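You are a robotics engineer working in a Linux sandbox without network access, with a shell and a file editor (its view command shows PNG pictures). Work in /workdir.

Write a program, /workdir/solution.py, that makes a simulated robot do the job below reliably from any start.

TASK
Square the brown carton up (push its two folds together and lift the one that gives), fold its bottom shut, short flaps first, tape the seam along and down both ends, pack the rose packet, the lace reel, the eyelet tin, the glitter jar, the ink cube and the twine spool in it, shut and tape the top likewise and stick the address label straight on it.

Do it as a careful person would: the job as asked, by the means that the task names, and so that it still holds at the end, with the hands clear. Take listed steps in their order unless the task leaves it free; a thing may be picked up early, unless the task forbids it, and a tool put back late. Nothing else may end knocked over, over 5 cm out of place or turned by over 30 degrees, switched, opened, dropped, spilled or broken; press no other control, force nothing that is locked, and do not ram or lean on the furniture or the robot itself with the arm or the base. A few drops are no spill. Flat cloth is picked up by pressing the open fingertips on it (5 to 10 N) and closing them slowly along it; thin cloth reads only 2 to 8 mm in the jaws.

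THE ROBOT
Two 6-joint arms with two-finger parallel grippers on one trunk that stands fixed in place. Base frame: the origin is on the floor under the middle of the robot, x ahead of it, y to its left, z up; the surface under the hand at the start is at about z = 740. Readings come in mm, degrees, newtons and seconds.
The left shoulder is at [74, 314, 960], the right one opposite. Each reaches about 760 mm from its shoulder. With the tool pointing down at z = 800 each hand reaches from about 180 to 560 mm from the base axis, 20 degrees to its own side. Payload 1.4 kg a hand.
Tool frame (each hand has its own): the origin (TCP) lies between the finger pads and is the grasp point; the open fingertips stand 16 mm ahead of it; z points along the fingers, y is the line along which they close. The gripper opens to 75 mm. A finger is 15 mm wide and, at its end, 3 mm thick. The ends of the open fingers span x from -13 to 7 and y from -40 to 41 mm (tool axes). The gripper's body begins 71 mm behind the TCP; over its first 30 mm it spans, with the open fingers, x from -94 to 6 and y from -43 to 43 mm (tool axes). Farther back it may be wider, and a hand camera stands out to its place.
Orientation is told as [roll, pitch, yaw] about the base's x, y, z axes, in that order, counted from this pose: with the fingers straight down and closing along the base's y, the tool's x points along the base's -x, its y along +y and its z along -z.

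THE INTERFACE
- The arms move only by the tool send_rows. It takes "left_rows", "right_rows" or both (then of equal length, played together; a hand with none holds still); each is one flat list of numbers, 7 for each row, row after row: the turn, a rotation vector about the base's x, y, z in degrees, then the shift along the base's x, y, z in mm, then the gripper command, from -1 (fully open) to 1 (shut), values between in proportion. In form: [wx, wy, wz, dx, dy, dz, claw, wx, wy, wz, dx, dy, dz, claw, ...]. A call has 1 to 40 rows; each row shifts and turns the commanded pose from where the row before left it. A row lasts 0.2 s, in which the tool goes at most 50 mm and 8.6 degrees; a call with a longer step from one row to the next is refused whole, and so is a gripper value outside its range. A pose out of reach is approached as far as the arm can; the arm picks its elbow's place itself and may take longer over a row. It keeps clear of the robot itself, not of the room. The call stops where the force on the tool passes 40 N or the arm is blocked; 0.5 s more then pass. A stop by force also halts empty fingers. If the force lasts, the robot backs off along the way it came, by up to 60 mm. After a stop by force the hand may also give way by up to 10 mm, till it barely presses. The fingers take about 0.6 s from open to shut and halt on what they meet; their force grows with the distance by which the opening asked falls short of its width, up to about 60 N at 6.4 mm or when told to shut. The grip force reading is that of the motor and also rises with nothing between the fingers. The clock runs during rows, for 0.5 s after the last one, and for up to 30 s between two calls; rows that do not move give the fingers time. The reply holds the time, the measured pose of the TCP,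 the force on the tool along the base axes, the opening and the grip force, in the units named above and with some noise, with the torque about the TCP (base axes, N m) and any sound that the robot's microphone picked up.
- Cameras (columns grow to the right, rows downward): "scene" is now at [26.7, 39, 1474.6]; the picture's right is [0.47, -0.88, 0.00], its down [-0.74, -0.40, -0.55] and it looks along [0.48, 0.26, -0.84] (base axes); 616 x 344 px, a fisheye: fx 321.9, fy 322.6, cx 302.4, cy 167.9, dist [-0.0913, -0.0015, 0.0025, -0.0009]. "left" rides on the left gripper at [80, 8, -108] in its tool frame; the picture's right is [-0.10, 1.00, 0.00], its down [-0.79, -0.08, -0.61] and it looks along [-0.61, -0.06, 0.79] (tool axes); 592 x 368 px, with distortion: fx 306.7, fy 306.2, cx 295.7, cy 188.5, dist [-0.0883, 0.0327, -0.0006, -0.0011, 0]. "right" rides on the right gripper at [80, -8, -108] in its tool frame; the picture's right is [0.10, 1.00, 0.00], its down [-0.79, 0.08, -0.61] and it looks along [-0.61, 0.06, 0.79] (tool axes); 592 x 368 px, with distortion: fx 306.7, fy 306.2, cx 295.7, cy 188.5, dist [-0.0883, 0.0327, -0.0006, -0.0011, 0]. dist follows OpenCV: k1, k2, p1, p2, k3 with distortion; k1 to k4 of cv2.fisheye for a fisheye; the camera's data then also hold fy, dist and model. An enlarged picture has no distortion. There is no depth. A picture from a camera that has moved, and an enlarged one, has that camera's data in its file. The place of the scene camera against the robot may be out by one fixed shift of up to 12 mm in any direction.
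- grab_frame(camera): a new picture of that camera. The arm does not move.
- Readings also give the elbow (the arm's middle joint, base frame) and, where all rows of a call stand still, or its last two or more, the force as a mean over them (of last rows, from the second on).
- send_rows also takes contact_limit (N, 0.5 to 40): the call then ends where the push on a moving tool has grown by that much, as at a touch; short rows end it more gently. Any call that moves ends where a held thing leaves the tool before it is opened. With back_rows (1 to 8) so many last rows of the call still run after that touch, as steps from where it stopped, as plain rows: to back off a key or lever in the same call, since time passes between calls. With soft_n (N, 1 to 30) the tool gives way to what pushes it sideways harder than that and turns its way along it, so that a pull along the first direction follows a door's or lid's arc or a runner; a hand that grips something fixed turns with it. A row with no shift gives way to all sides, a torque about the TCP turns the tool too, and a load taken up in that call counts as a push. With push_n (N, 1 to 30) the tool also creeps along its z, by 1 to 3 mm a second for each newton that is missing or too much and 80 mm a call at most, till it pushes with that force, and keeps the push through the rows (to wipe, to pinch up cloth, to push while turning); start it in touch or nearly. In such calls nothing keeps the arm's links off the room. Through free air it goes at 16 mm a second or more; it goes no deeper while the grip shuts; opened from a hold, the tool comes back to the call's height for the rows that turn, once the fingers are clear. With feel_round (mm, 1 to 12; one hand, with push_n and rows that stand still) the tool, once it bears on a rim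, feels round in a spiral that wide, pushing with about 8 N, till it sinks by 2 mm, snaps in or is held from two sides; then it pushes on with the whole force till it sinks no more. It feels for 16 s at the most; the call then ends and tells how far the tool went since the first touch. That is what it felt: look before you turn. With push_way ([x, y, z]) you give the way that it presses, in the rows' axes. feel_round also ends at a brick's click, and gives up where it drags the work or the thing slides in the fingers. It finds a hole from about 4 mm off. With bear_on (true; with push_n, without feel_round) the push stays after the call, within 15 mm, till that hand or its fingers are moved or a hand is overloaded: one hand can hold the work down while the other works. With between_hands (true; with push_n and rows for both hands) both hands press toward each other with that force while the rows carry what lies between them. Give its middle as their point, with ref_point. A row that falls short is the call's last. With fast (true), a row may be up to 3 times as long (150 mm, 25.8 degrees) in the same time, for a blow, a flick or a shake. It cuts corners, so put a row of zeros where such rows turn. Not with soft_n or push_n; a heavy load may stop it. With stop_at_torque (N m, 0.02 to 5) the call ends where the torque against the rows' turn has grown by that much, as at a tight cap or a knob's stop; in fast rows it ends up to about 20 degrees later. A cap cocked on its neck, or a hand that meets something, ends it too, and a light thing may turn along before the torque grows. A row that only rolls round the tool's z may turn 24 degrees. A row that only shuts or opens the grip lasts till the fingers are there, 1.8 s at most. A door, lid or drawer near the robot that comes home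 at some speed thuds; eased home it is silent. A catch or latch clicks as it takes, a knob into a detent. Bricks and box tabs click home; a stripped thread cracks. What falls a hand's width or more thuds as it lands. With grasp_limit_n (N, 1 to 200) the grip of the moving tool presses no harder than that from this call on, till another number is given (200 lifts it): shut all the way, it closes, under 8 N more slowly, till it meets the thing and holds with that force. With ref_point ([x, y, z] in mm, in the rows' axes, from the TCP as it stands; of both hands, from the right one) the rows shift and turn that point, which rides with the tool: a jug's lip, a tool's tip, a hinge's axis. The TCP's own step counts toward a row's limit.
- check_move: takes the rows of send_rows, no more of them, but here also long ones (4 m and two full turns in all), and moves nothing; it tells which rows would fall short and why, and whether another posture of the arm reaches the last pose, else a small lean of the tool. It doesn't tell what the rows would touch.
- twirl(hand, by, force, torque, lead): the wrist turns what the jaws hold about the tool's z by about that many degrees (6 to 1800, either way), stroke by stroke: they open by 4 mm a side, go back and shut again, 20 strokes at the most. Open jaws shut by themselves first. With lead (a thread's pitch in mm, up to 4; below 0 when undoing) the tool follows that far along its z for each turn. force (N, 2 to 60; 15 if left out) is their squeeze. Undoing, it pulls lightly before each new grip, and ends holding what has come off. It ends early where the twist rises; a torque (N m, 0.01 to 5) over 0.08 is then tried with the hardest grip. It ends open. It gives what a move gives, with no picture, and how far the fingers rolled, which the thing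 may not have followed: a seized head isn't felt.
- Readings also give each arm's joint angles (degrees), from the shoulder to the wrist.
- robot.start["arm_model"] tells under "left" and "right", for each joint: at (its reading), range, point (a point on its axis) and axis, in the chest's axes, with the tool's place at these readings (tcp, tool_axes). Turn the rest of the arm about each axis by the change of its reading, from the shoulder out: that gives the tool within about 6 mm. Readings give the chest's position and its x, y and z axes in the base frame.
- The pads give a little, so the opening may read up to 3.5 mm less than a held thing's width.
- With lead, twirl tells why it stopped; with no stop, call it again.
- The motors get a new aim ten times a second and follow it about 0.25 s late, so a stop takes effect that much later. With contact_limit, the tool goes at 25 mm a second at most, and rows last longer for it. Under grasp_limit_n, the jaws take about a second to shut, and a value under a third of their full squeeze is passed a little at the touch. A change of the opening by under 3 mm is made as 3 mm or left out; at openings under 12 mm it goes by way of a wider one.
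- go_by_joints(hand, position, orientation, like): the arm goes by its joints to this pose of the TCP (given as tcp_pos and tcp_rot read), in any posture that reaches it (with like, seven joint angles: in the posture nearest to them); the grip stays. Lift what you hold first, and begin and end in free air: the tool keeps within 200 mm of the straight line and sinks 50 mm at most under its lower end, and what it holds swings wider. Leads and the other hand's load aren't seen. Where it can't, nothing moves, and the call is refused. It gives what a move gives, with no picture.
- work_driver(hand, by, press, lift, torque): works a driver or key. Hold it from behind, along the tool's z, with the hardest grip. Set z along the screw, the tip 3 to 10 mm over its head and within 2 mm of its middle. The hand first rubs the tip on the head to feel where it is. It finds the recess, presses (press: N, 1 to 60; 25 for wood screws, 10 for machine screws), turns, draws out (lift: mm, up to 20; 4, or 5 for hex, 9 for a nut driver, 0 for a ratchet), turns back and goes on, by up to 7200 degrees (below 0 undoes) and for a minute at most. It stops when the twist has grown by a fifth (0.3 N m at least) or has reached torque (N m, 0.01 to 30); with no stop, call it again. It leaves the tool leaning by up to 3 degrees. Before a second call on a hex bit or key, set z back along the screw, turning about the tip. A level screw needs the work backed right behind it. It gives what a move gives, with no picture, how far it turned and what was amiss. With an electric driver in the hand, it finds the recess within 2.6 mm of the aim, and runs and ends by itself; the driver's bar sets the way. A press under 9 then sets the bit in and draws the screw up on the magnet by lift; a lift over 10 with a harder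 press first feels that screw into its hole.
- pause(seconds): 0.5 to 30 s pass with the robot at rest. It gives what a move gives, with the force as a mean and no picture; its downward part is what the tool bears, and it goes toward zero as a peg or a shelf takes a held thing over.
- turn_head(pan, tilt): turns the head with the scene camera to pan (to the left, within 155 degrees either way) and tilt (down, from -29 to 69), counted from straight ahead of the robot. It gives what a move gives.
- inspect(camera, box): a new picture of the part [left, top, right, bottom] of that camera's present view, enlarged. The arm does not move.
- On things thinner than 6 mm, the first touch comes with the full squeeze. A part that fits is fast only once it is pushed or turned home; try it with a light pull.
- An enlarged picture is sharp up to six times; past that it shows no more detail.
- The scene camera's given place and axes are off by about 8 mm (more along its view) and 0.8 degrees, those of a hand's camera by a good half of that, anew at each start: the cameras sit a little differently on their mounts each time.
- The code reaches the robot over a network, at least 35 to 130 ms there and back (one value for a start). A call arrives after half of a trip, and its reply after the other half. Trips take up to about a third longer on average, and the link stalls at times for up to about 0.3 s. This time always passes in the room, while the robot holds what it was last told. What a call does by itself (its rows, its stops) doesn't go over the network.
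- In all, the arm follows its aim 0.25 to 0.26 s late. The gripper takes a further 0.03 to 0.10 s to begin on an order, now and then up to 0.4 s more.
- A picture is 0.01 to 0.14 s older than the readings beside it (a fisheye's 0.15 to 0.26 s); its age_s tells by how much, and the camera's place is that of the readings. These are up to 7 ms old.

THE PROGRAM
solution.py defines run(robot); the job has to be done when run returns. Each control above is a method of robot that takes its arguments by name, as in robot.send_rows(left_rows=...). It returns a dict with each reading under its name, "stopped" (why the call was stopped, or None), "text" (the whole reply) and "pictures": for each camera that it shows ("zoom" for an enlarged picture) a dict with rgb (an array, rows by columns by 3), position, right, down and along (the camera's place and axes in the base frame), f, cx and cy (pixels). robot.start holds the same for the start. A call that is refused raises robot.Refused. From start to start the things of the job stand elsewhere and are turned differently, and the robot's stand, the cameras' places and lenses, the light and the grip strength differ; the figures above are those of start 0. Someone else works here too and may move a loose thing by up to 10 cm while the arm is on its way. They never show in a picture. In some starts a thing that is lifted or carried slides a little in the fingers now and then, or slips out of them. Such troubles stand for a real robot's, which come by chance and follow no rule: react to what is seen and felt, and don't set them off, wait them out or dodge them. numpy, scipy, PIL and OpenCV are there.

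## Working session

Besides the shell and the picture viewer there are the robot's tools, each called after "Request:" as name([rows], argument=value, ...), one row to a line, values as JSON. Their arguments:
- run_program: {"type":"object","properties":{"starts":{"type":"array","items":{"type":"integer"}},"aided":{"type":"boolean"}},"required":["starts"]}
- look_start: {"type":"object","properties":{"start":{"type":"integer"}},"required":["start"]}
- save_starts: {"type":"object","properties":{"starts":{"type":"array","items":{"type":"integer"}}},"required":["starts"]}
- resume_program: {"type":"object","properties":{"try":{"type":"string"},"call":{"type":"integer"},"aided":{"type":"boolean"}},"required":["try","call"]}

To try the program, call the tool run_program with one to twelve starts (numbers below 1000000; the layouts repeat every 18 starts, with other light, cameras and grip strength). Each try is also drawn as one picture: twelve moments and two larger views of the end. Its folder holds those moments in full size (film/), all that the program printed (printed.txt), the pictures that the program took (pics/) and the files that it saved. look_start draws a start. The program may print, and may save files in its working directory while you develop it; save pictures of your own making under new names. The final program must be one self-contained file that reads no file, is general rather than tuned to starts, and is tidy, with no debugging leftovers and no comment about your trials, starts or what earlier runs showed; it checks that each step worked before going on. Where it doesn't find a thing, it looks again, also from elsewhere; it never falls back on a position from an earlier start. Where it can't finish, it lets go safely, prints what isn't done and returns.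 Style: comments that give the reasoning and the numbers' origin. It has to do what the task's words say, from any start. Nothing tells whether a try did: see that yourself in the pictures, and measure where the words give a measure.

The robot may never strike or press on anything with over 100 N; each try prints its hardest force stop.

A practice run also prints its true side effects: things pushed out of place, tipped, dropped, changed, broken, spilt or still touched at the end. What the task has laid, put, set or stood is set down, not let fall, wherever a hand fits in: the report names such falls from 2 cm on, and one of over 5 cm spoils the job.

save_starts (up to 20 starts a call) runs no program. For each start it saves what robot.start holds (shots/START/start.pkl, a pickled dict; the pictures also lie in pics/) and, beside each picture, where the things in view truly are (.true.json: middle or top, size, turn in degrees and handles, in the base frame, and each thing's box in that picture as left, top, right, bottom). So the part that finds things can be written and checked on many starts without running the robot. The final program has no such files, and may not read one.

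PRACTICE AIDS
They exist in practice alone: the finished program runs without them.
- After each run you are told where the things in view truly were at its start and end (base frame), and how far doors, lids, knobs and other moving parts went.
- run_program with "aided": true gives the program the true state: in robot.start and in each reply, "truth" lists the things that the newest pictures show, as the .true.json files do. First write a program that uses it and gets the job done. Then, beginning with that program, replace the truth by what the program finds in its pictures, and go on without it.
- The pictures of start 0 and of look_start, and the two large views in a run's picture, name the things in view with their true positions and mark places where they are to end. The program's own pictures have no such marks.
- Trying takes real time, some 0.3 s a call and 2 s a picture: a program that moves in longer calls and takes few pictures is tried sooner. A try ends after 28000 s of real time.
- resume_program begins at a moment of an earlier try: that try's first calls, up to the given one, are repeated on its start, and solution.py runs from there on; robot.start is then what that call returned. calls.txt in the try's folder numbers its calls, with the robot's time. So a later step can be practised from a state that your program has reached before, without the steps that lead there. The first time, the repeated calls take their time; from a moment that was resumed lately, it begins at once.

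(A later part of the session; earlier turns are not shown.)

View /tmp/m0.png

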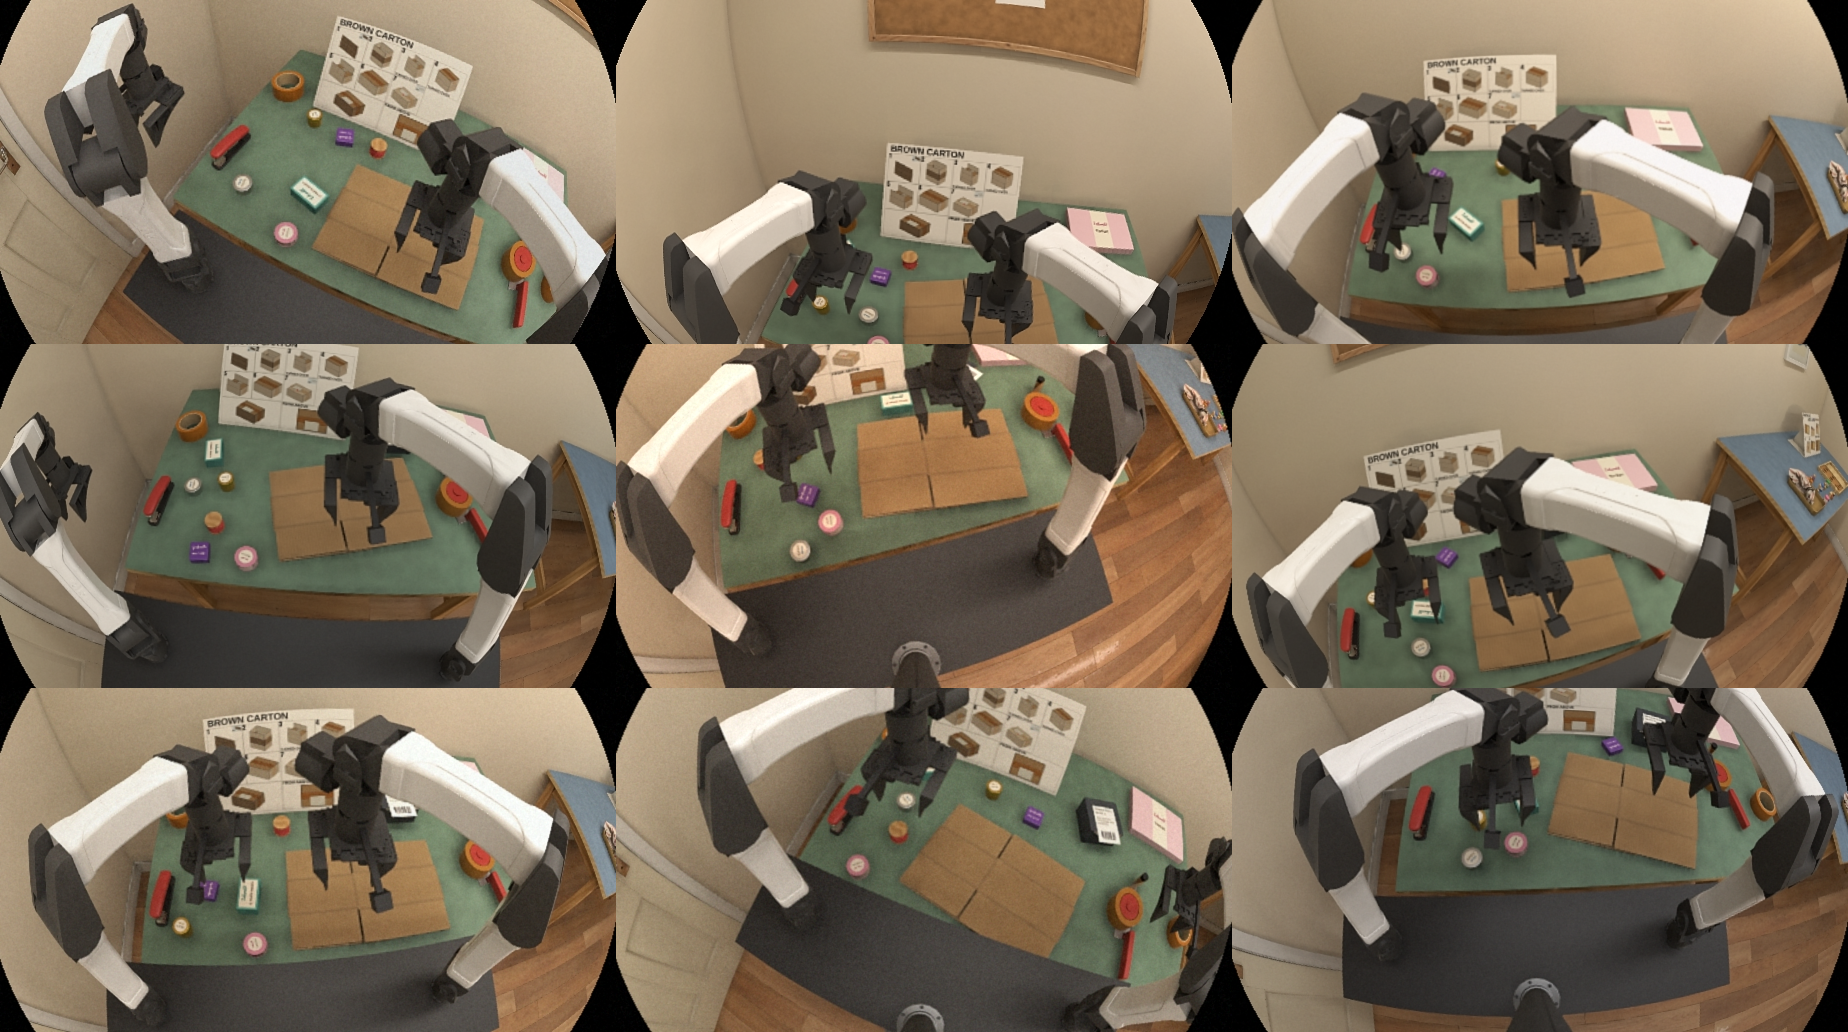

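View /tmp/m1.png

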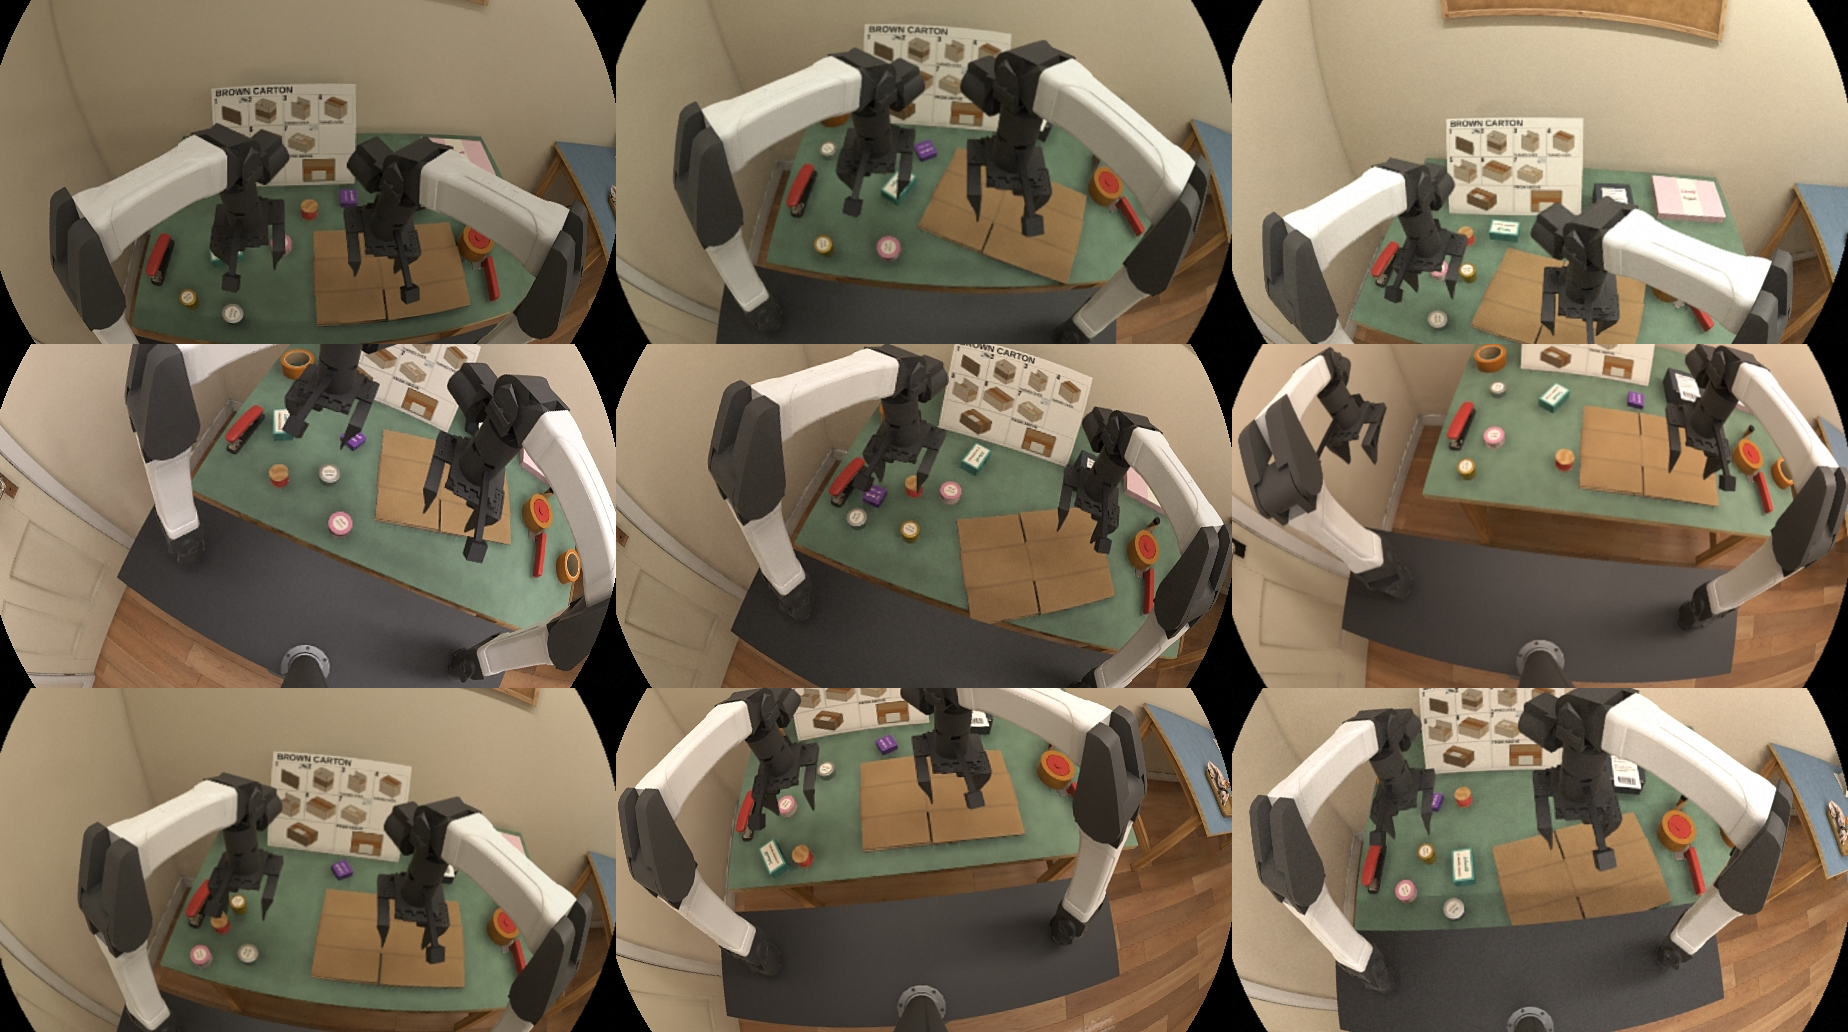

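```bash
cd /workdir; python3 -c "
import json,pickle
for i in range(18):
    T={}
    for c in ['scene','left','right']:
        for t in json.load(open(f'shots/{i}/pics/000_{c}.true.json'))['things']:
            T[t['name']]=t
    d=pickle.load(open(f'shots/{i}/start.pkl','rb'))
    print('---',i,d['left_tcp_pos'],d['right_tcp_pos'],d['head pan, tilt'],d['chest position'])
    for n,t in T.items():
        if 'flap' in n or 'wall' in n: continue
        print('  ',n,t.get('centre',t.get('top')),t.get('size'),t.get('yaw'))
"
```

```text
--- 0 [213.5, 504.8, 1028.3] [268.5, -51.9, 958.3] [28.2, 56.8] [-0.1, -0.0, 959.9]
   brown carton [405.0, 35.0, 742.0] [240.0, 101.0, 4.0] -90.0
   rose packet [387.0, 220.0, 757.0] [85.0, 52.0, 34.0] 75.0
   brown carton inside [360.0, 35.0, 828.0] [228.0, 158.0] -90.0
   lace reel [267.0, 219.0, 753.0] [54.0, 54.0, 26.0] 16.0
   eyelet tin [332.0, 386.0, 753.0] [52.0, 52.0, 26.0] 11.0
   glitter jar [620.0, 325.0, 759.0] [45.0, 45.0, 39.0] 45.0
   ink cube [603.0, 218.0, 752.0] [50.0, 50.0, 24.0] 109.0
   twine spool [607.0, 117.0, 759.0] [46.0, 46.0, 38.0] -140.0
   address label [640.0, -180.0, 815.0] [76.0, 114.0, 0.0] -90.0
   second stapler arm [417.0, 485.0, 781.0] None None
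--- 1 [317.3, 235.1, 987.3] [324.9, -77.5, 958.4] [10.4, 35.6] [0.0, -0.0, 959.9]
   brown carton [454.0, 7.0, 742.0] [240.0, 101.0, 4.0] -78.0
   rose packet [617.0, 363.0, 757.0] [85.0, 52.0, 34.0] 134.0
   brown carton inside [410.0, -2.0, 828.0] [228.0, 158.0] -78.0
   lace reel [335.0, 168.0, 753.0] [54.0, 54.0, 26.0] 90.0
   eyelet tin [420.0, 217.0, 753.0] [52.0, 52.0, 26.0] 70.0
   glitter jar [414.0, 353.0, 759.0] [45.0, 45.0, 39.0] 172.0
   ink cube [559.0, 221.0, 752.0] [50.0, 50.0, 24.0] 86.0
   twine spool [633.0, 150.0, 759.0] [46.0, 46.0, 38.0] -155.0
   address label [711.0, -242.0, 815.0] [76.0, 114.0, 0.0] -111.0
   second stapler arm [466.0, 435.0, 781.0] None None
--- 2 [283.5, 177.5, 1018.4] [268.2, -54.6, 985.3] [-2.7, 49.4] [0.0, -0.1, 960.0]
   brown carton [441.0, -62.0, 742.0] [240.0, 101.0, 4.0] -87.0
   rose packet [486.0, 156.0, 757.0] [85.0, 52.0, 34.0] -131.0
   brown carton inside [396.0, -64.0, 828.0] [228.0, 158.0] -87.0
   lace reel [329.0, 250.0, 753.0] [54.0, 54.0, 26.0] 83.0
   eyelet tin [395.0, 327.0, 753.0] [52.0, 52.0, 26.0] 15.0
   glitter jar [681.0, 59.0, 759.0] [45.0, 45.0, 39.0] -96.0
   ink cube [653.0, 267.0, 752.0] [50.0, 50.0, 24.0] -26.0
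   twine spool [568.0, 335.0, 759.0] [46.0, 46.0, 38.0] -142.0
   second stapler arm [466.0, 435.0, 781.0] None None
--- 3 [282.3, 569.3, 958.2] [325.8, -75.5, 958.5] [4.3, 59.0] [-0.1, -0.1, 959.8]
   brown carton [482.0, -10.0, 742.0] [240.0, 101.0, 4.0] -78.0
   rose packet [644.0, 306.0, 757.0] [85.0, 52.0, 34.0] -168.0
   brown carton inside [438.0, -19.0, 828.0] [228.0, 158.0] -78.0
   lace reel [320.0, 154.0, 753.0] [54.0, 54.0, 26.0] 75.0
   eyelet tin [519.0, 340.0, 753.0] [52.0, 52.0, 26.0] 3.0
   glitter jar [536.0, 244.0, 759.0] [45.0, 45.0, 39.0] 102.0
   ink cube [324.0, 275.0, 752.0] [50.0, 50.0, 24.0] -83.0
   twine spool [406.0, 250.0, 759.0] [46.0, 46.0, 38.0] -80.0
   address label [724.0, -234.0, 815.0] [76.0, 114.0, 0.0] -86.0
   second stapler arm [466.0, 435.0, 781.0] None None
   stapler [465.0, 435.0, 756.0] [150.0, 38.0, 32.0] -5.0
--- 4 [319.2, 100.6, 958.1] [352.9, -174.6, 958.6] [-15.9, 68.8] [-0.1, -0.0, 960.0]
   brown carton [413.0, -99.0, 742.0] [240.0, 101.0, 4.0] -98.0
   rose packet [594.0, -120.0, 757.0] [85.0, 52.0, 34.0] -95.0
   brown carton inside [369.0, -94.0, 828.0] [228.0, 158.0] -98.0
   lace reel [300.0, 111.0, 753.0] [54.0, 54.0, 26.0] -5.0
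   eyelet tin [248.0, 195.0, 753.0] [52.0, 52.0, 26.0] 177.0
   glitter jar [523.0, 183.0, 759.0] [45.0, 45.0, 39.0] -97.0
   ink cube [386.0, 158.0, 752.0] [50.0, 50.0, 24.0] -32.0
   twine spool [528.0, 278.0, 759.0] [46.0, 46.0, 38.0] 117.0
   address label [626.0, -309.0, 815.0] [76.0, 114.0, 0.0] -55.0
--- 5 [317.0, 106.0, 958.2] [259.4, -85.8, 1010.5] [-17.0, 46.8] [0.1, -0.1, 960.1]
   brown carton [382.0, -89.0, 742.0] [240.0, 101.0, 4.0] -97.0
   rose packet [446.0, 140.0, 757.0] [85.0, 52.0, 34.0] 75.0
   brown carton inside [337.0, -84.0, 828.0] [228.0, 158.0] -97.0
   lace reel [260.0, 131.0, 753.0] [54.0, 54.0, 26.0] -15.0
   eyelet tin [345.0, 174.0, 753.0] [52.0, 52.0, 26.0] 109.0
   glitter jar [508.0, 296.0, 759.0] [45.0, 45.0, 39.0] -116.0
   ink cube [610.0, 64.0, 752.0] [50.0, 50.0, 24.0] 134.0
   twine spool [527.0, 140.0, 759.0] [46.0, 46.0, 38.0] 74.0
   address label [630.0, -285.0, 815.0] [76.0, 114.0, 0.0] -85.0
   second stapler arm [416.0, 385.0, 781.0] None None
--- 6 [309.1, 125.9, 958.2] [253.2, -102.0, 1015.3] [-4.2, 58.3] [-0.0, 0.1, 959.8]
   brown carton [355.0, -115.0, 742.0] [240.0, 101.0, 4.0] -90.0
   rose packet [360.0, 100.0, 757.0] [85.0, 52.0, 34.0] -6.0
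   brown carton inside [310.0, -115.0, 828.0] [228.0, 158.0] -90.0
   lace reel [234.0, 88.0, 753.0] [54.0, 54.0, 26.0] 13.0
   eyelet tin [489.0, 259.0, 753.0] [52.0, 52.0, 26.0] -52.0
   glitter jar [280.0, 270.0, 759.0] [45.0, 45.0, 39.0] -105.0
   ink cube [384.0, 209.0, 752.0] [50.0, 50.0, 24.0] 169.0
   twine spool [565.0, 8.0, 759.0] [46.0, 46.0, 38.0] 107.0
   address label [590.0, -330.0, 815.0] [76.0, 114.0, 0.0] -90.0
   second stapler arm [366.0, 335.0, 781.0] None None
   stapler [365.0, 335.0, 756.0] [150.0, 38.0, 32.0] -5.0
--- 7 [284.1, 177.9, 1016.2] [284.4, -425.3, 957.5] [22.6, 65.8] [-0.1, -0.2, 960.0]
   brown carton [348.0, 33.0, 742.0] [240.0, 101.0, 4.0] -103.0
   rose packet [570.0, 246.0, 757.0] [85.0, 52.0, 34.0] -58.0
   brown carton inside [304.0, 43.0, 828.0] [228.0, 158.0] -103.0
   lace reel [231.0, 281.0, 753.0] [54.0, 54.0, 26.0] 134.0
   eyelet tin [449.0, 249.0, 753.0] [52.0, 52.0, 26.0] -124.0
   glitter jar [577.0, 42.0, 759.0] [45.0, 45.0, 39.0] -78.0
   ink cube [542.0, -88.0, 752.0] [50.0, 50.0, 24.0] -95.0
   twine spool [353.0, 227.0, 759.0] [46.0, 46.0, 38.0] 98.0
   address label [575.0, -297.0, 815.0] [76.0, 114.0, 0.0] -73.0
   red tape gun [340.0, -432.0, 769.0] [307.0, 125.0, 58.0] 5.0
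   second stapler arm [366.0, 385.0, 781.0] None None
   parcel tape roll [385.0, -690.0, 764.0] [104.0, 104.0, 48.0] -90.0
--- 8 [269.3, 49.5, 958.2] [296.4, -260.2, 1028.0] [-2.4, 68.8] [0.1, 0.0, 959.9]
   rose packet [439.0, 13.0, 757.0] [85.0, 52.0, 34.0] 17.0
   brown carton inside [399.0, -180.0, 828.0] [228.0, 158.0] -106.0
   lace reel [314.0, 35.0, 753.0] [54.0, 54.0, 26.0] 154.0
   eyelet tin [280.0, 141.0, 753.0] [52.0, 52.0, 26.0] 138.0
   glitter jar [381.0, 131.0, 759.0] [45.0, 45.0, 39.0] 12.0
   ink cube [624.0, -254.0, 752.0] [50.0, 50.0, 24.0] 113.0
   twine spool [541.0, -8.0, 759.0] [46.0, 46.0, 38.0] -46.0
   address label [657.0, -388.0, 815.0] [76.0, 114.0, 0.0] -104.0
   second stapler arm [416.0, 285.0, 781.0] None None
   stapler [415.0, 285.0, 756.0] [150.0, 38.0, 32.0] -5.0
--- 9 [319.6, 98.5, 959.1] [302.8, -139.1, 959.5] [-0.5, 45.9] [-0.1, 0.0, 959.9]
   brown carton [393.0, -145.0, 742.0] [240.0, 101.0, 4.0] -90.0
   rose packet [450.0, 200.0, 757.0] [85.0, 52.0, 34.0] -73.0
   brown carton inside [349.0, -145.0, 828.0] [228.0, 158.0] -90.0
   lace reel [480.0, 57.0, 753.0] [54.0, 54.0, 26.0] -19.0
   eyelet tin [279.0, 167.0, 753.0] [52.0, 52.0, 26.0] 169.0
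   glitter jar [306.0, 280.0, 759.0] [45.0, 45.0, 39.0] 136.0
   ink cube [634.0, -133.0, 752.0] [50.0, 50.0, 24.0] 179.0
   twine spool [589.0, -19.0, 759.0] [46.0, 46.0, 38.0] -25.0
   address label [603.0, -312.0, 815.0] [76.0, 114.0, 0.0] -77.0
--- 10 [318.6, 99.0, 958.2] [252.7, -102.9, 1016.6] [3.9, 55.2] [0.1, 0.1, 960.0]
   brown carton [432.0, -135.0, 742.0] [240.0, 101.0, 4.0] -111.0
   rose packet [452.0, 77.0, 757.0] [85.0, 52.0, 34.0] -31.0
   brown carton inside [391.0, -119.0, 828.0] [228.0, 158.0] -111.0
   lace reel [282.0, 84.0, 753.0] [54.0, 54.0, 26.0] 2.0
   eyelet tin [553.0, 292.0, 753.0] [52.0, 52.0, 26.0] 52.0
   glitter jar [267.0, 237.0, 759.0] [45.0, 45.0, 39.0] -160.0
   ink cube [574.0, 18.0, 752.0] [50.0, 50.0, 24.0] 120.0
   twine spool [547.0, 154.0, 759.0] [46.0, 46.0, 38.0] -22.0
   address label [695.0, -306.0, 815.0] [76.0, 114.0, 0.0] -117.0
   second stapler arm [416.0, 335.0, 781.0] None None
   stapler [415.0, 335.0, 756.0] [150.0, 38.0, 32.0] -5.0
--- 11 [317.6, 234.4, 958.0] [270.3, -42.5, 957.9] [6.3, 39.9] [0.1, 0.1, 960.0]
   brown carton [443.0, 57.0, 742.0] [240.0, 101.0, 4.0] -103.0
   rose packet [652.0, 161.0, 757.0] [85.0, 52.0, 34.0] 89.0
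   brown carton inside [399.0, 66.0, 828.0] [228.0, 158.0] -103.0
   lace reel [484.0, 319.0, 753.0] [54.0, 54.0, 26.0] 60.0
   eyelet tin [329.0, 282.0, 753.0] [52.0, 52.0, 26.0] -167.0
   glitter jar [486.0, 235.0, 759.0] [45.0, 45.0, 39.0] 110.0
   ink cube [664.0, 12.0, 752.0] [50.0, 50.0, 24.0] 163.0
   twine spool [613.0, 270.0, 759.0] [46.0, 46.0, 38.0] -22.0
   address label [748.0, -164.0, 815.0] [76.0, 114.0, 0.0] -88.0
   second stapler arm [467.0, 485.0, 781.0] None None
--- 12 [307.6, 129.0, 1013.3] [251.2, -106.5, 1024.3] [24.9, 68.8] [0.0, -0.1, 960.1]
   brown carton [477.0, -98.0, 742.0] [240.0, 101.0, 4.0] -77.0
   rose packet [469.0, 298.0, 757.0] [85.0, 52.0, 34.0] -152.0
   brown carton inside [434.0, -109.0, 828.0] [228.0, 158.0] -77.0
   lace reel [269.0, 55.0, 753.0] [54.0, 54.0, 26.0] -116.0
   eyelet tin [377.0, 127.0, 753.0] [52.0, 52.0, 26.0] 112.0
   glitter jar [623.0, 184.0, 759.0] [45.0, 45.0, 39.0] 4.0
   ink cube [506.0, 111.0, 752.0] [50.0, 50.0, 24.0] -114.0
   twine spool [322.0, 236.0, 759.0] [46.0, 46.0, 38.0] -40.0
   address label [739.0, -254.0, 815.0] [76.0, 114.0, 0.0] -90.0
   second stapler arm [416.0, 385.0, 781.0] None None
   stapler [415.0, 385.0, 756.0] [150.0, 38.0, 32.0] -5.0
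--- 13 [342.2, 195.1, 958.2] [357.8, -166.9, 958.2] [20.7, 60.6] [0.1, 0.0, 960.0]
   brown carton [344.0, -85.0, 742.0] [240.0, 101.0, 4.0] -64.0
   rose packet [613.0, 82.0, 757.0] [85.0, 52.0, 34.0] 166.0
   brown carton inside [303.0, -104.0, 828.0] [228.0, 158.0] -64.0
   lace reel [480.0, 117.0, 753.0] [54.0, 54.0, 26.0] -92.0
   eyelet tin [324.0, 312.0, 753.0] [52.0, 52.0, 26.0] 0.0
   glitter jar [335.0, 172.0, 759.0] [45.0, 45.0, 39.0] -100.0
   ink cube [404.0, 299.0, 752.0] [50.0, 50.0, 24.0] 85.0
   twine spool [460.0, 210.0, 759.0] [46.0, 46.0, 38.0] -22.0
   address label [653.0, -276.0, 815.0] [76.0, 114.0, 0.0] -93.0
--- 14 [280.7, 430.5, 955.6] [316.9, -235.1, 985.4] [7.6, 68.8] [0.1, -0.1, 960.0]
   brown carton [505.0, -165.0, 742.0] [240.0, 101.0, 4.0] -90.0
   rose packet [646.0, 40.0, 757.0] [85.0, 52.0, 34.0] 150.0
   brown carton inside [460.0, -165.0, 828.0] [228.0, 158.0] -90.0
   lace reel [485.0, 186.0, 753.0] [54.0, 54.0, 26.0] 102.0
   eyelet tin [664.0, 211.0, 753.0] [52.0, 52.0, 26.0] 176.0
   glitter jar [377.0, 236.0, 759.0] [45.0, 45.0, 39.0] 6.0
   ink cube [691.0, -208.0, 752.0] [50.0, 50.0, 24.0] 174.0
   twine spool [433.0, -5.0, 759.0] [46.0, 46.0, 38.0] 9.0
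   address label [740.0, -380.0, 815.0] [76.0, 114.0, 0.0] -90.0
   second stapler arm [516.0, 285.0, 781.0] None None
   stapler [515.0, 285.0, 756.0] [150.0, 38.0, 32.0] -5.0
--- 15 [350.0, 185.3, 958.0] [315.4, -113.2, 985.3] [10.3, 48.5] [-0.2, -0.2, 960.0]
   brown carton [455.0, -65.0, 742.0] [240.0, 101.0, 4.0] -90.0
   rose packet [633.0, 302.0, 757.0] [85.0, 52.0, 34.0] 84.0
   brown carton inside [410.0, -65.0, 828.0] [228.0, 158.0] -90.0
   lace reel [309.0, 333.0, 753.0] [54.0, 54.0, 26.0] 30.0
   eyelet tin [344.0, 213.0, 753.0] [52.0, 52.0, 26.0] -8.0
   glitter jar [481.0, 277.0, 759.0] [45.0, 45.0, 39.0] -14.0
   ink cube [659.0, 15.0, 752.0] [50.0, 50.0, 24.0] 34.0
   twine spool [413.0, 309.0, 759.0] [46.0, 46.0, 38.0] 90.0
   address label [690.0, -280.0, 815.0] [76.0, 114.0, 0.0] -90.0
   second stapler arm [466.0, 385.0, 781.0] None None
   stapler [465.0, 385.0, 756.0] [150.0, 38.0, 32.0] -5.0
--- 16 [336.2, 206.2, 958.4] [320.5, -94.9, 958.4] [-5.8, 68.8] [0.0, 0.1, 960.0]
   brown carton [455.0, -15.0, 742.0] [240.0, 101.0, 4.0] -90.0
   rose packet [323.0, 338.0, 757.0] [85.0, 52.0, 34.0] 29.0
   brown carton inside [410.0, -15.0, 828.0] [228.0, 158.0] -90.0
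   lace reel [474.0, 312.0, 753.0] [54.0, 54.0, 26.0] -40.0
   eyelet tin [573.0, 200.0, 753.0] [52.0, 52.0, 26.0] 61.0
   glitter jar [646.0, 329.0, 759.0] [45.0, 45.0, 39.0] 164.0
   ink cube [642.0, 25.0, 752.0] [50.0, 50.0, 24.0] 23.0
   twine spool [317.0, 253.0, 759.0] [46.0, 46.0, 38.0] 69.0
   address label [690.0, -230.0, 815.0] [76.0, 114.0, 0.0] -90.0
   second stapler arm [466.0, 435.0, 781.0] None None
--- 17 [339.2, 202.8, 958.3] [253.2, -102.0, 1023.6] [-5.8, 64.4] [-0.1, -0.1, 960.1]
   brown carton [286.0, -82.0, 742.0] [240.0, 101.0, 4.0] -80.0
   rose packet [342.0, 130.0, 757.0] [85.0, 52.0, 34.0] -176.0
   brown carton inside [242.0, -90.0, 828.0] [228.0, 158.0] -80.0
   lace reel [289.0, 284.0, 753.0] [54.0, 54.0, 26.0] -155.0
   eyelet tin [235.0, 154.0, 753.0] [52.0, 52.0, 26.0] 135.0
   glitter jar [385.0, 227.0, 759.0] [45.0, 45.0, 39.0] -175.0
   ink cube [557.0, 225.0, 752.0] [50.0, 50.0, 24.0] 162.0
   twine spool [555.0, 132.0, 759.0] [46.0, 46.0, 38.0] 96.0
   address label [570.0, -327.0, 815.0] [76.0, 114.0, 0.0] -98.0
   second stapler arm [366.0, 385.0, 781.0] None None
   stapler [365.0, 385.0, 756.0] [150.0, 38.0, 32.0] -5.0
```

```bash
cd /workdir; cat > solution.py <<'EOF'
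import numpy as np, json
def run(robot):
    s=robot.start
    print(json.dumps(s.get('truth'))[:6000])
    r=robot.go_by_joints(hand='right',position=[200,-560,1050],orientation=[0,0,-30])
    print(r['text'])
    r=robot.turn_head(pan=0,tilt=45)
    print(r['text'], r.keys())
    r=robot.grab_frame(camera='scene')
    print(r['text'], r.keys())
    print(json.dumps(r.get('truth')))
    r=robot.turn_head(pan=10,tilt=35)
    r=robot.grab_frame(camera='scene')
    r=robot.inspect(camera='scene',box=[230,90,430,230])
    r=robot.inspect(camera='scene',box=[250,110,350,170])
    r=robot.inspect(camera='scene',box=[320,110,420,170])
    r=robot.inspect(camera='scene',box=[250,160,350,220])
    r=robot.inspect(camera='scene',box=[320,160,420,220])
    r=robot.turn_head(pan=-40,tilt=55)
    r=robot.grab_frame(camera='scene')
    print(json.dumps(r.get('truth')))
    r=robot.inspect(camera='scene',box=[200,90,400,250])
    r=robot.grab_frame(camera='right')
    print(json.dumps(r.get('truth')))
EOF
```

```text
(no output)
```

Request:
run_program(starts=[0], aided=true)

```text
start 0: the program crashed; ended at 0 s after 1 calls; force stops 0; side effects: none; picture: runs/002_start0/film.png
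truly, at the start (base frame, mm): brown carton middle [405.0, 35.0, 742.0], turned -90.0 degrees; rose packet middle [387.0, 220.0, 757.0], turned 75.0 degrees; brown carton inside top [360.0, 35.0, 828.0], turned -90.0 degrees; lace reel middle [267.0, 219.0, 753.0], turned 16.0 degrees; eyelet tin middle [332.0, 386.0, 753.0], turned 11.0 degrees; glitter jar middle [620.0, 325.0, 759.0], turned 45.0 degrees; ink cube middle [603.0, 218.0, 752.0], turned 109.0 degrees; twine spool middle [607.0, 117.0, 759.0], turned -140.0 degrees; address label middle [640.0, -180.0, 815.0], turned -90.0 degrees; brown carton back bottom flap middle [311.0, -135.0, 752.0], turned to 0.0 degrees (shut 90.0, open 0.0); brown carton front bottom flap middle [311.0, 35.0, 742.0], turned to 0.0 degrees (shut 90.0, open 0.0); brown carton left bottom flap middle [315.0, 70.0, 749.0], turned to 0.0 degrees (shut 90.0, open 0.0); brown carton back wall middle [405.0, -135.0, 752.0], turned to 178.0 degrees (shut 90.0, open 0.0); brown carton left wall middle [405.0, 70.0, 749.0], turned to 2.0 degrees (shut 90.0, open 0.0); brown carton back top flap middle [499.0, -135.0, 752.0], turned to 0.0 degrees (shut 90.0, open 0.0); second stapler arm middle [417.0, 485.0, 781.0], turned to -0.0 degrees (shut 0.0, open 9.0)
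truly, at the end (base frame, mm): brown carton middle [405.0, 35.0, 742.0], turned -90.0 degrees; rose packet middle [387.0, 220.0, 757.0], turned 75.0 degrees; brown carton inside top [360.0, 35.0, 828.0], turned -90.0 degrees; lace reel middle [267.0, 219.0, 753.0], turned 16.0 degrees; eyelet tin middle [332.0, 386.0, 753.0], turned 11.0 degrees; glitter jar middle [620.0, 325.0, 759.0], turned 45.0 degrees; ink cube middle [603.0, 218.0, 752.0], turned 109.0 degrees; twine spool middle [607.0, 117.0, 759.0], turned -140.0 degrees; address label middle [640.0, -180.0, 815.0], turned -90.0 degrees; brown carton back bottom flap middle [311.0, -135.0, 752.0], turned to 0.0 degrees (shut 90.0, open 0.0); brown carton front bottom flap middle [311.0, 35.0, 742.0], turned to 0.0 degrees (shut 90.0, open 0.0); brown carton left bottom flap middle [315.0, 70.0, 749.0], turned to 0.0 degrees (shut 90.0, open 0.0); brown carton back wall middle [405.0, -135.0, 752.0], turned to 178.0 degrees (shut 90.0, open 0.0); brown carton left wall middle [405.0, 70.0, 749.0], turned to 2.0 degrees (shut 90.0, open 0.0); brown carton back top flap middle [499.0, -135.0, 752.0], turned to 0.0 degrees (shut 90.0, open 0.0); second stapler arm middle [417.0, 485.0, 781.0], turned to -0.0 degrees (shut 0.0, open 9.0)
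truly, parts that move: brown carton back bottom flap turns from 90 (shut) to 0 (open) degrees: 0 at the start, 0 to 0 on the way, 0 at the end; brown carton front bottom flap turns from 90 (shut) to 0 (open) degrees: 0 at the start, 0 to 0 on the way, 0 at the end; brown carton left bottom flap turns from 90 (shut) to 0 (open) degrees: 0 at the start, 0 to 0 on the way, 0 at the end; brown carton back wall turns from 90 (shut) to 0 (open) degrees: 178 at the start, 178 to 178 on the way, 178 at the end; brown carton left wall turns from 90 (shut) to 0 (open) degrees: 2 at the start, 2 to 2 on the way, 2 at the end; brown carton back top flap turns from 90 (shut) to 0 (open) degrees: 0 at the start, 0 to 0 on the way, 0 at the end; second stapler arm turns from 0 (shut) to 9 (open) degrees: -0 at the start, -0 to -0 on the way, -0 at the end
tre": [603.0, 218.0, 752.0], "size": [50.0, 50.0, 24.0], "yaw": 109.0, "tilt": 0, "foot_top_z": [740.0, 764.0]}, {"name": "twine spool", "centre": [607.0, 117.0, 759.0], "size": [46.0, 46.0, 38.0], "yaw": -140.0, "tilt": 0, "foot_top_z": [740.0, 778.0]}, {"name": "address label", "centre": [640.0, -180.0, 815.0], "size": [76.0, 114.0, 0.0], "yaw": -90.0, "tilt": 0, "foot_top_z": [814.0, 816.0]}, {"name": "brown carton back bottom flap", "centre": [311.0, -135.0, 752.0], "handles": [[276.0, -174.0, 752.0]], "moves": "turns", "axis": [0.0, -1.0, 0.0], "pivot": [354.0, -135.0, 752.0], "now": 0.0, "shut_open": [90.0, 0.0]}, {"name": "brown carton front bottom flap", "centre": [311.0, 35.0, 742.0], "handles": [[276.0, 74.0, 742.0]], "moves": "turns", "axis": [0.0, 1.0, 0.0], "pivot": [354.0, 35.0, 742.0], "now": 0.0, "shut_open": [90.0, 0.0]}, {"name": "brown carton left bottom flap", "centre": [315.0, 70.0, 749.0], "handles": [[280.0, 43.0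, 750.0]], "moves": "turns", "axis": [0.0, -1.0, 0.03], "pivot": [358.0, 70.0, 749.0], "now": 0.0, "shut_open": [90.0, 0.0]}, {"name": "brown carton back wall", "centre": [405.0, -135.0, 752.0], "moves": "turns", "axis": [-1.0, 0.0, 0.0], "pivot": [405.0, -255.0, 750.0], "now": 178.0, "shut_open": [90.0, 0.0]}, {"name": "brown carton left wall", "centre": [405.0, 70.0, 749.0], "moves": "turns", "axis": [-1.0, 0.0, 0.0], "pivot": [405.0, -15.0, 750.0], "now": 2.0, "shut_open": [90.0, 0.0]}, {"name": "brown carton back top flap", "centre": [499.0, -135.0, 752.0], "handles": [[534.0, -135.0, 752.0]], "moves": "turns", "axis": [0.0, 1.0, 0.0], "pivot": [456.0, -135.0, 752.0], "now": 0.0, "shut_open": [90.0, 0.0]}, {"name": "second stapler arm", "centre": [417.0, 485.0, 781.0], "handles": [[375.0, 488.0, 796.0]], "moves": "turns", "axis": [-0.09, -1.0, 0.0], "pivot": [474.0, 480.0, 764.0], "now": -0.0, "shut_open": [0.0, 9.0]}]
Traceback (most recent call last):
  File "solution.py", line 5, in run
    r=robot.go_by_joints(hand='right',position=[200,-560,1050],orientation=[0,0,-30])
Refused: it found no way there; nothing moved
```

```bash
cd /workdir; cat > solution.py <<'EOF'
import numpy as np, json
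def run(robot):
    s=robot.start
    r=robot.send_rows(right_rows=[0,0,-2,-3,-25,3,-1]*22)
    print(r['text'])
    r=robot.turn_head(pan=0,tilt=45)
    print(r.keys())
    r=robot.grab_frame(camera='scene')
    print(r['text'], r.keys())
    json.dump(r.get('truth'),open('t1.json','w'))
    r=robot.turn_head(pan=10,tilt=35)
    r=robot.grab_frame(camera='scene')
    r=robot.inspect(camera='scene',box=[240,120,420,260])
    r=robot.inspect(camera='scene',box=[250,130,350,190])
    r=robot.inspect(camera='scene',box=[320,130,420,190])
    r=robot.inspect(camera='scene',box=[250,180,350,240])
    r=robot.inspect(camera='scene',box=[320,180,420,240])
    r=robot.turn_head(pan=-35,tilt=55)
    r=robot.grab_frame(camera='scene')
    json.dump(r.get('truth'),open('t2.json','w'))
    r=robot.inspect(camera='scene',box=[200,90,400,250])
    r=robot.grab_frame(camera='right')
    json.dump(r.get('truth'),open('t3.json','w'))
    print('done')
EOF
```

```text
(no output)
```

Request:
run_program(starts=[0], aided=true)

```text
start 0: the program ran to its end; ended at 11 s after 14 calls; force stops 0; side effects: none; picture: runs/003_start0/film.png
truly, at the start (base frame, mm): brown carton middle [405.0, 35.0, 742.0], turned -90.0 degrees; rose packet middle [387.0, 220.0, 757.0], turned 75.0 degrees; brown carton inside top [360.0, 35.0, 828.0], turned -90.0 degrees; lace reel middle [267.0, 219.0, 753.0], turned 16.0 degrees; eyelet tin middle [332.0, 386.0, 753.0], turned 11.0 degrees; glitter jar middle [620.0, 325.0, 759.0], turned 45.0 degrees; ink cube middle [603.0, 218.0, 752.0], turned 109.0 degrees; twine spool middle [607.0, 117.0, 759.0], turned -140.0 degrees; address label middle [640.0, -180.0, 815.0], turned -90.0 degrees; brown carton back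 bottom flap middle [311.0, -135.0, 752.0], turned to 0.0 degrees (shut 90.0, open 0.0); brown carton front bottom flap middle [311.0, 35.0, 742.0], turned to 0.0 degrees (shut 90.0, open 0.0); brown carton left bottom flap middle [315.0, 70.0, 749.0], turned to 0.0 degrees (shut 90.0, open 0.0); brown carton back wall middle [405.0, -135.0, 752.0], turned to 178.0 degrees (shut 90.0, open 0.0); brown carton left wall middle [405.0, 70.0, 749.0], turned to 2.0 degrees (shut 90.0, open 0.0); brown carton back top flap middle [499.0, -135.0, 752.0], turned to 0.0 degrees (shut 90.0, open 0.0); second stapler arm middle [417.0, 485.0, 781.0], turned to -0.0 degrees (shut 0.0, open 9.0)
truly, at the end (base frame, mm): brown carton middle [405.0, 35.0, 742.0], turned -90.0 degrees; rose packet middle [387.0, 220.0, 757.0], turned 75.0 degrees; brown carton inside top [360.0, 35.0, 828.0], turned -90.0 degrees; lace reel middle [267.0, 219.0, 753.0], turned 16.0 degrees; eyelet tin middle [332.0, 386.0, 753.0], turned 11.0 degrees; glitter jar middle [620.0, 325.0, 759.0], turned 45.0 degrees; ink cube middle [603.0, 218.0, 752.0], turned 109.0 degrees; twine spool middle [607.0, 117.0, 759.0], turned -140.0 degrees; address label middle [640.0, -180.0, 815.0], turned -90.0 degrees; second stapler arm middle [417.0, 485.0, 781.0], turned to -0.0 degrees (shut 0.0, open 9.0); parcel tape roll middle [435.0, -590.0, 764.0], turned -90.0 degrees; stapler middle [415.0, 485.0, 756.0], turned -5.0 degrees; red tape gun middle [419.0, -416.0, 769.0], turned 10.0 degrees
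truly, parts that move: brown carton back bottom flap turns from 90 (shut) to 0 (open) degrees: 0 at the start, 0 to 0 on the way, 0 at the end; brown carton front bottom flap turns from 90 (shut) to 0 (open) degrees: 0 at the start, 0 to 0 on the way, 0 at the end; brown carton left bottom flap turns from 90 (shut) to 0 (open) degrees: 0 at the start, 0 to 0 on the way, 0 at the end; brown carton back wall turns from 90 (shut) to 0 (open) degrees: 178 at the start, 178 to 178 on the way, 178 at the end; brown carton left wall turns from 90 (shut) to 0 (open) degrees: 2 at the start, 2 to 2 on the way, 2 at the end; brown carton back top flap turns from 90 (shut) to 0 (open) degrees: 0 at the start, 0 to 0 on the way, 0 at the end; second stapler arm turns from 0 (shut) to 9 (open) degrees: -0 at the start, -0 to -0 on the way, -0 at the end
clock: 5.0
left_tcp_pos: [213.4, 504.8, 1028.3]
left_tcp_rot: [0.6, 0.0, 0.2]
left_wrist_force: [0.5, -0.7, 1.6]
left_wrist_torque: [-0.01, 0.02, 0.01]
left_gripper_width: 75.0
left_grasp_force: 0.0
left_joint angles: [-45.8, 3.2, 0.0, 90.4, 86.1, 90.5, -45.6]
left_elbow: [84.0, 325.0, 1224.0]
right_tcp_pos: [206.1, -579.0, 1019.8]
right_tcp_rot: [0.0, -0.5, -42.1]
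right_wrist_force: [-1.0, 2.1, -0.3]
right_wrist_torque: [0.02, -0.01, -0.01]
right_gripper_width: 75.0
right_grasp_force: 0.0
right_joint angles: [-60.0, 19.4, 0.0, 72.6, 87.5, 89.8, -17.9]
right_elbow: [114.1, -393.0, 1209.1]
right hand out of reach, approached as far as the arm can: row 22 (row 22: joint 4 at its end (1 is at the shoulder); short by 24.0 mm and 2.0 degrees)
right joints allow a turn about the tool's z of: [140.0, -100.0]
chest position: [-0.1, -0.0, 959.9]
chest axes: [[1.0, 0.0, 0.0], [0.0, 1.0, 0.0], [0.0, 0.0, 1.0]]
head pan, tilt: [28.2, 56.8]
dict_keys(['stopped', 'text', 'clock', 'left_tcp_pos', 'left_tcp_rot', 'left_wrist_force', 'left_wrist_torque', 'left_gripper_width', 'left_grasp_force', 'left_joint angles', 'left_elbow', 'right_tcp_pos', 'right_tcp_rot', 'right_wrist_force', 'right_wrist_torque', 'right_gripper_width', 'right_grasp_force', 'right_joint angles', 'right_elbow', 'chest position', 'chest axes', 'head pan, tilt', 'truth', 'pictures'])
taken dict_keys(['stopped', 'text', 'taken', 'truth', 'pictures'])
done
```

```bash
cd /workdir; ls -R runs/003_start0 | head -70; cat runs/003_start0/calls.txt | cut -c1-200
```

```text
runs/003_start0:
calls.txt
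film
film.png
pics
printed.txt
solution.py
t1.json
t2.json
t3.json

runs/003_start0/film:
00_0s.png
01_0s.png
02_6s.png
03_6s.png
04_7s.png
05_7s.png
06_8s.png
07_8s.png
08_10s.png
09_10s.png
10_11s.png
11_11s.png

runs/003_start0/pics:
000_left.json
000_left.png
000_right.json
000_right.png
000_scene.json
000_scene.png
004_scene.json
004_scene.png
006_scene.json
006_scene.png
007_zoom.json
007_zoom.png
008_zoom.json
008_zoom.png
009_zoom.json
009_zoom.png
010_zoom.json
010_zoom.png
011_zoom.json
011_zoom.png
013_scene.json
013_scene.png
014_zoom.json
014_zoom.png
015_right.json
015_right.png
1 5.0 s send_rows
2 6.4 s turn_head
3 6.5 s grab_frame
4 7.8 s turn_head
5 7.9 s grab_frame
6 8.1 s inspect
7 8.2 s inspect
8 8.3 s inspect
9 8.5 s inspect
10 8.6 s inspect
11 10.2 s turn_head
12 10.4 s grab_frame
13 10.5 s inspect
14 10.6 s grab_frame
```

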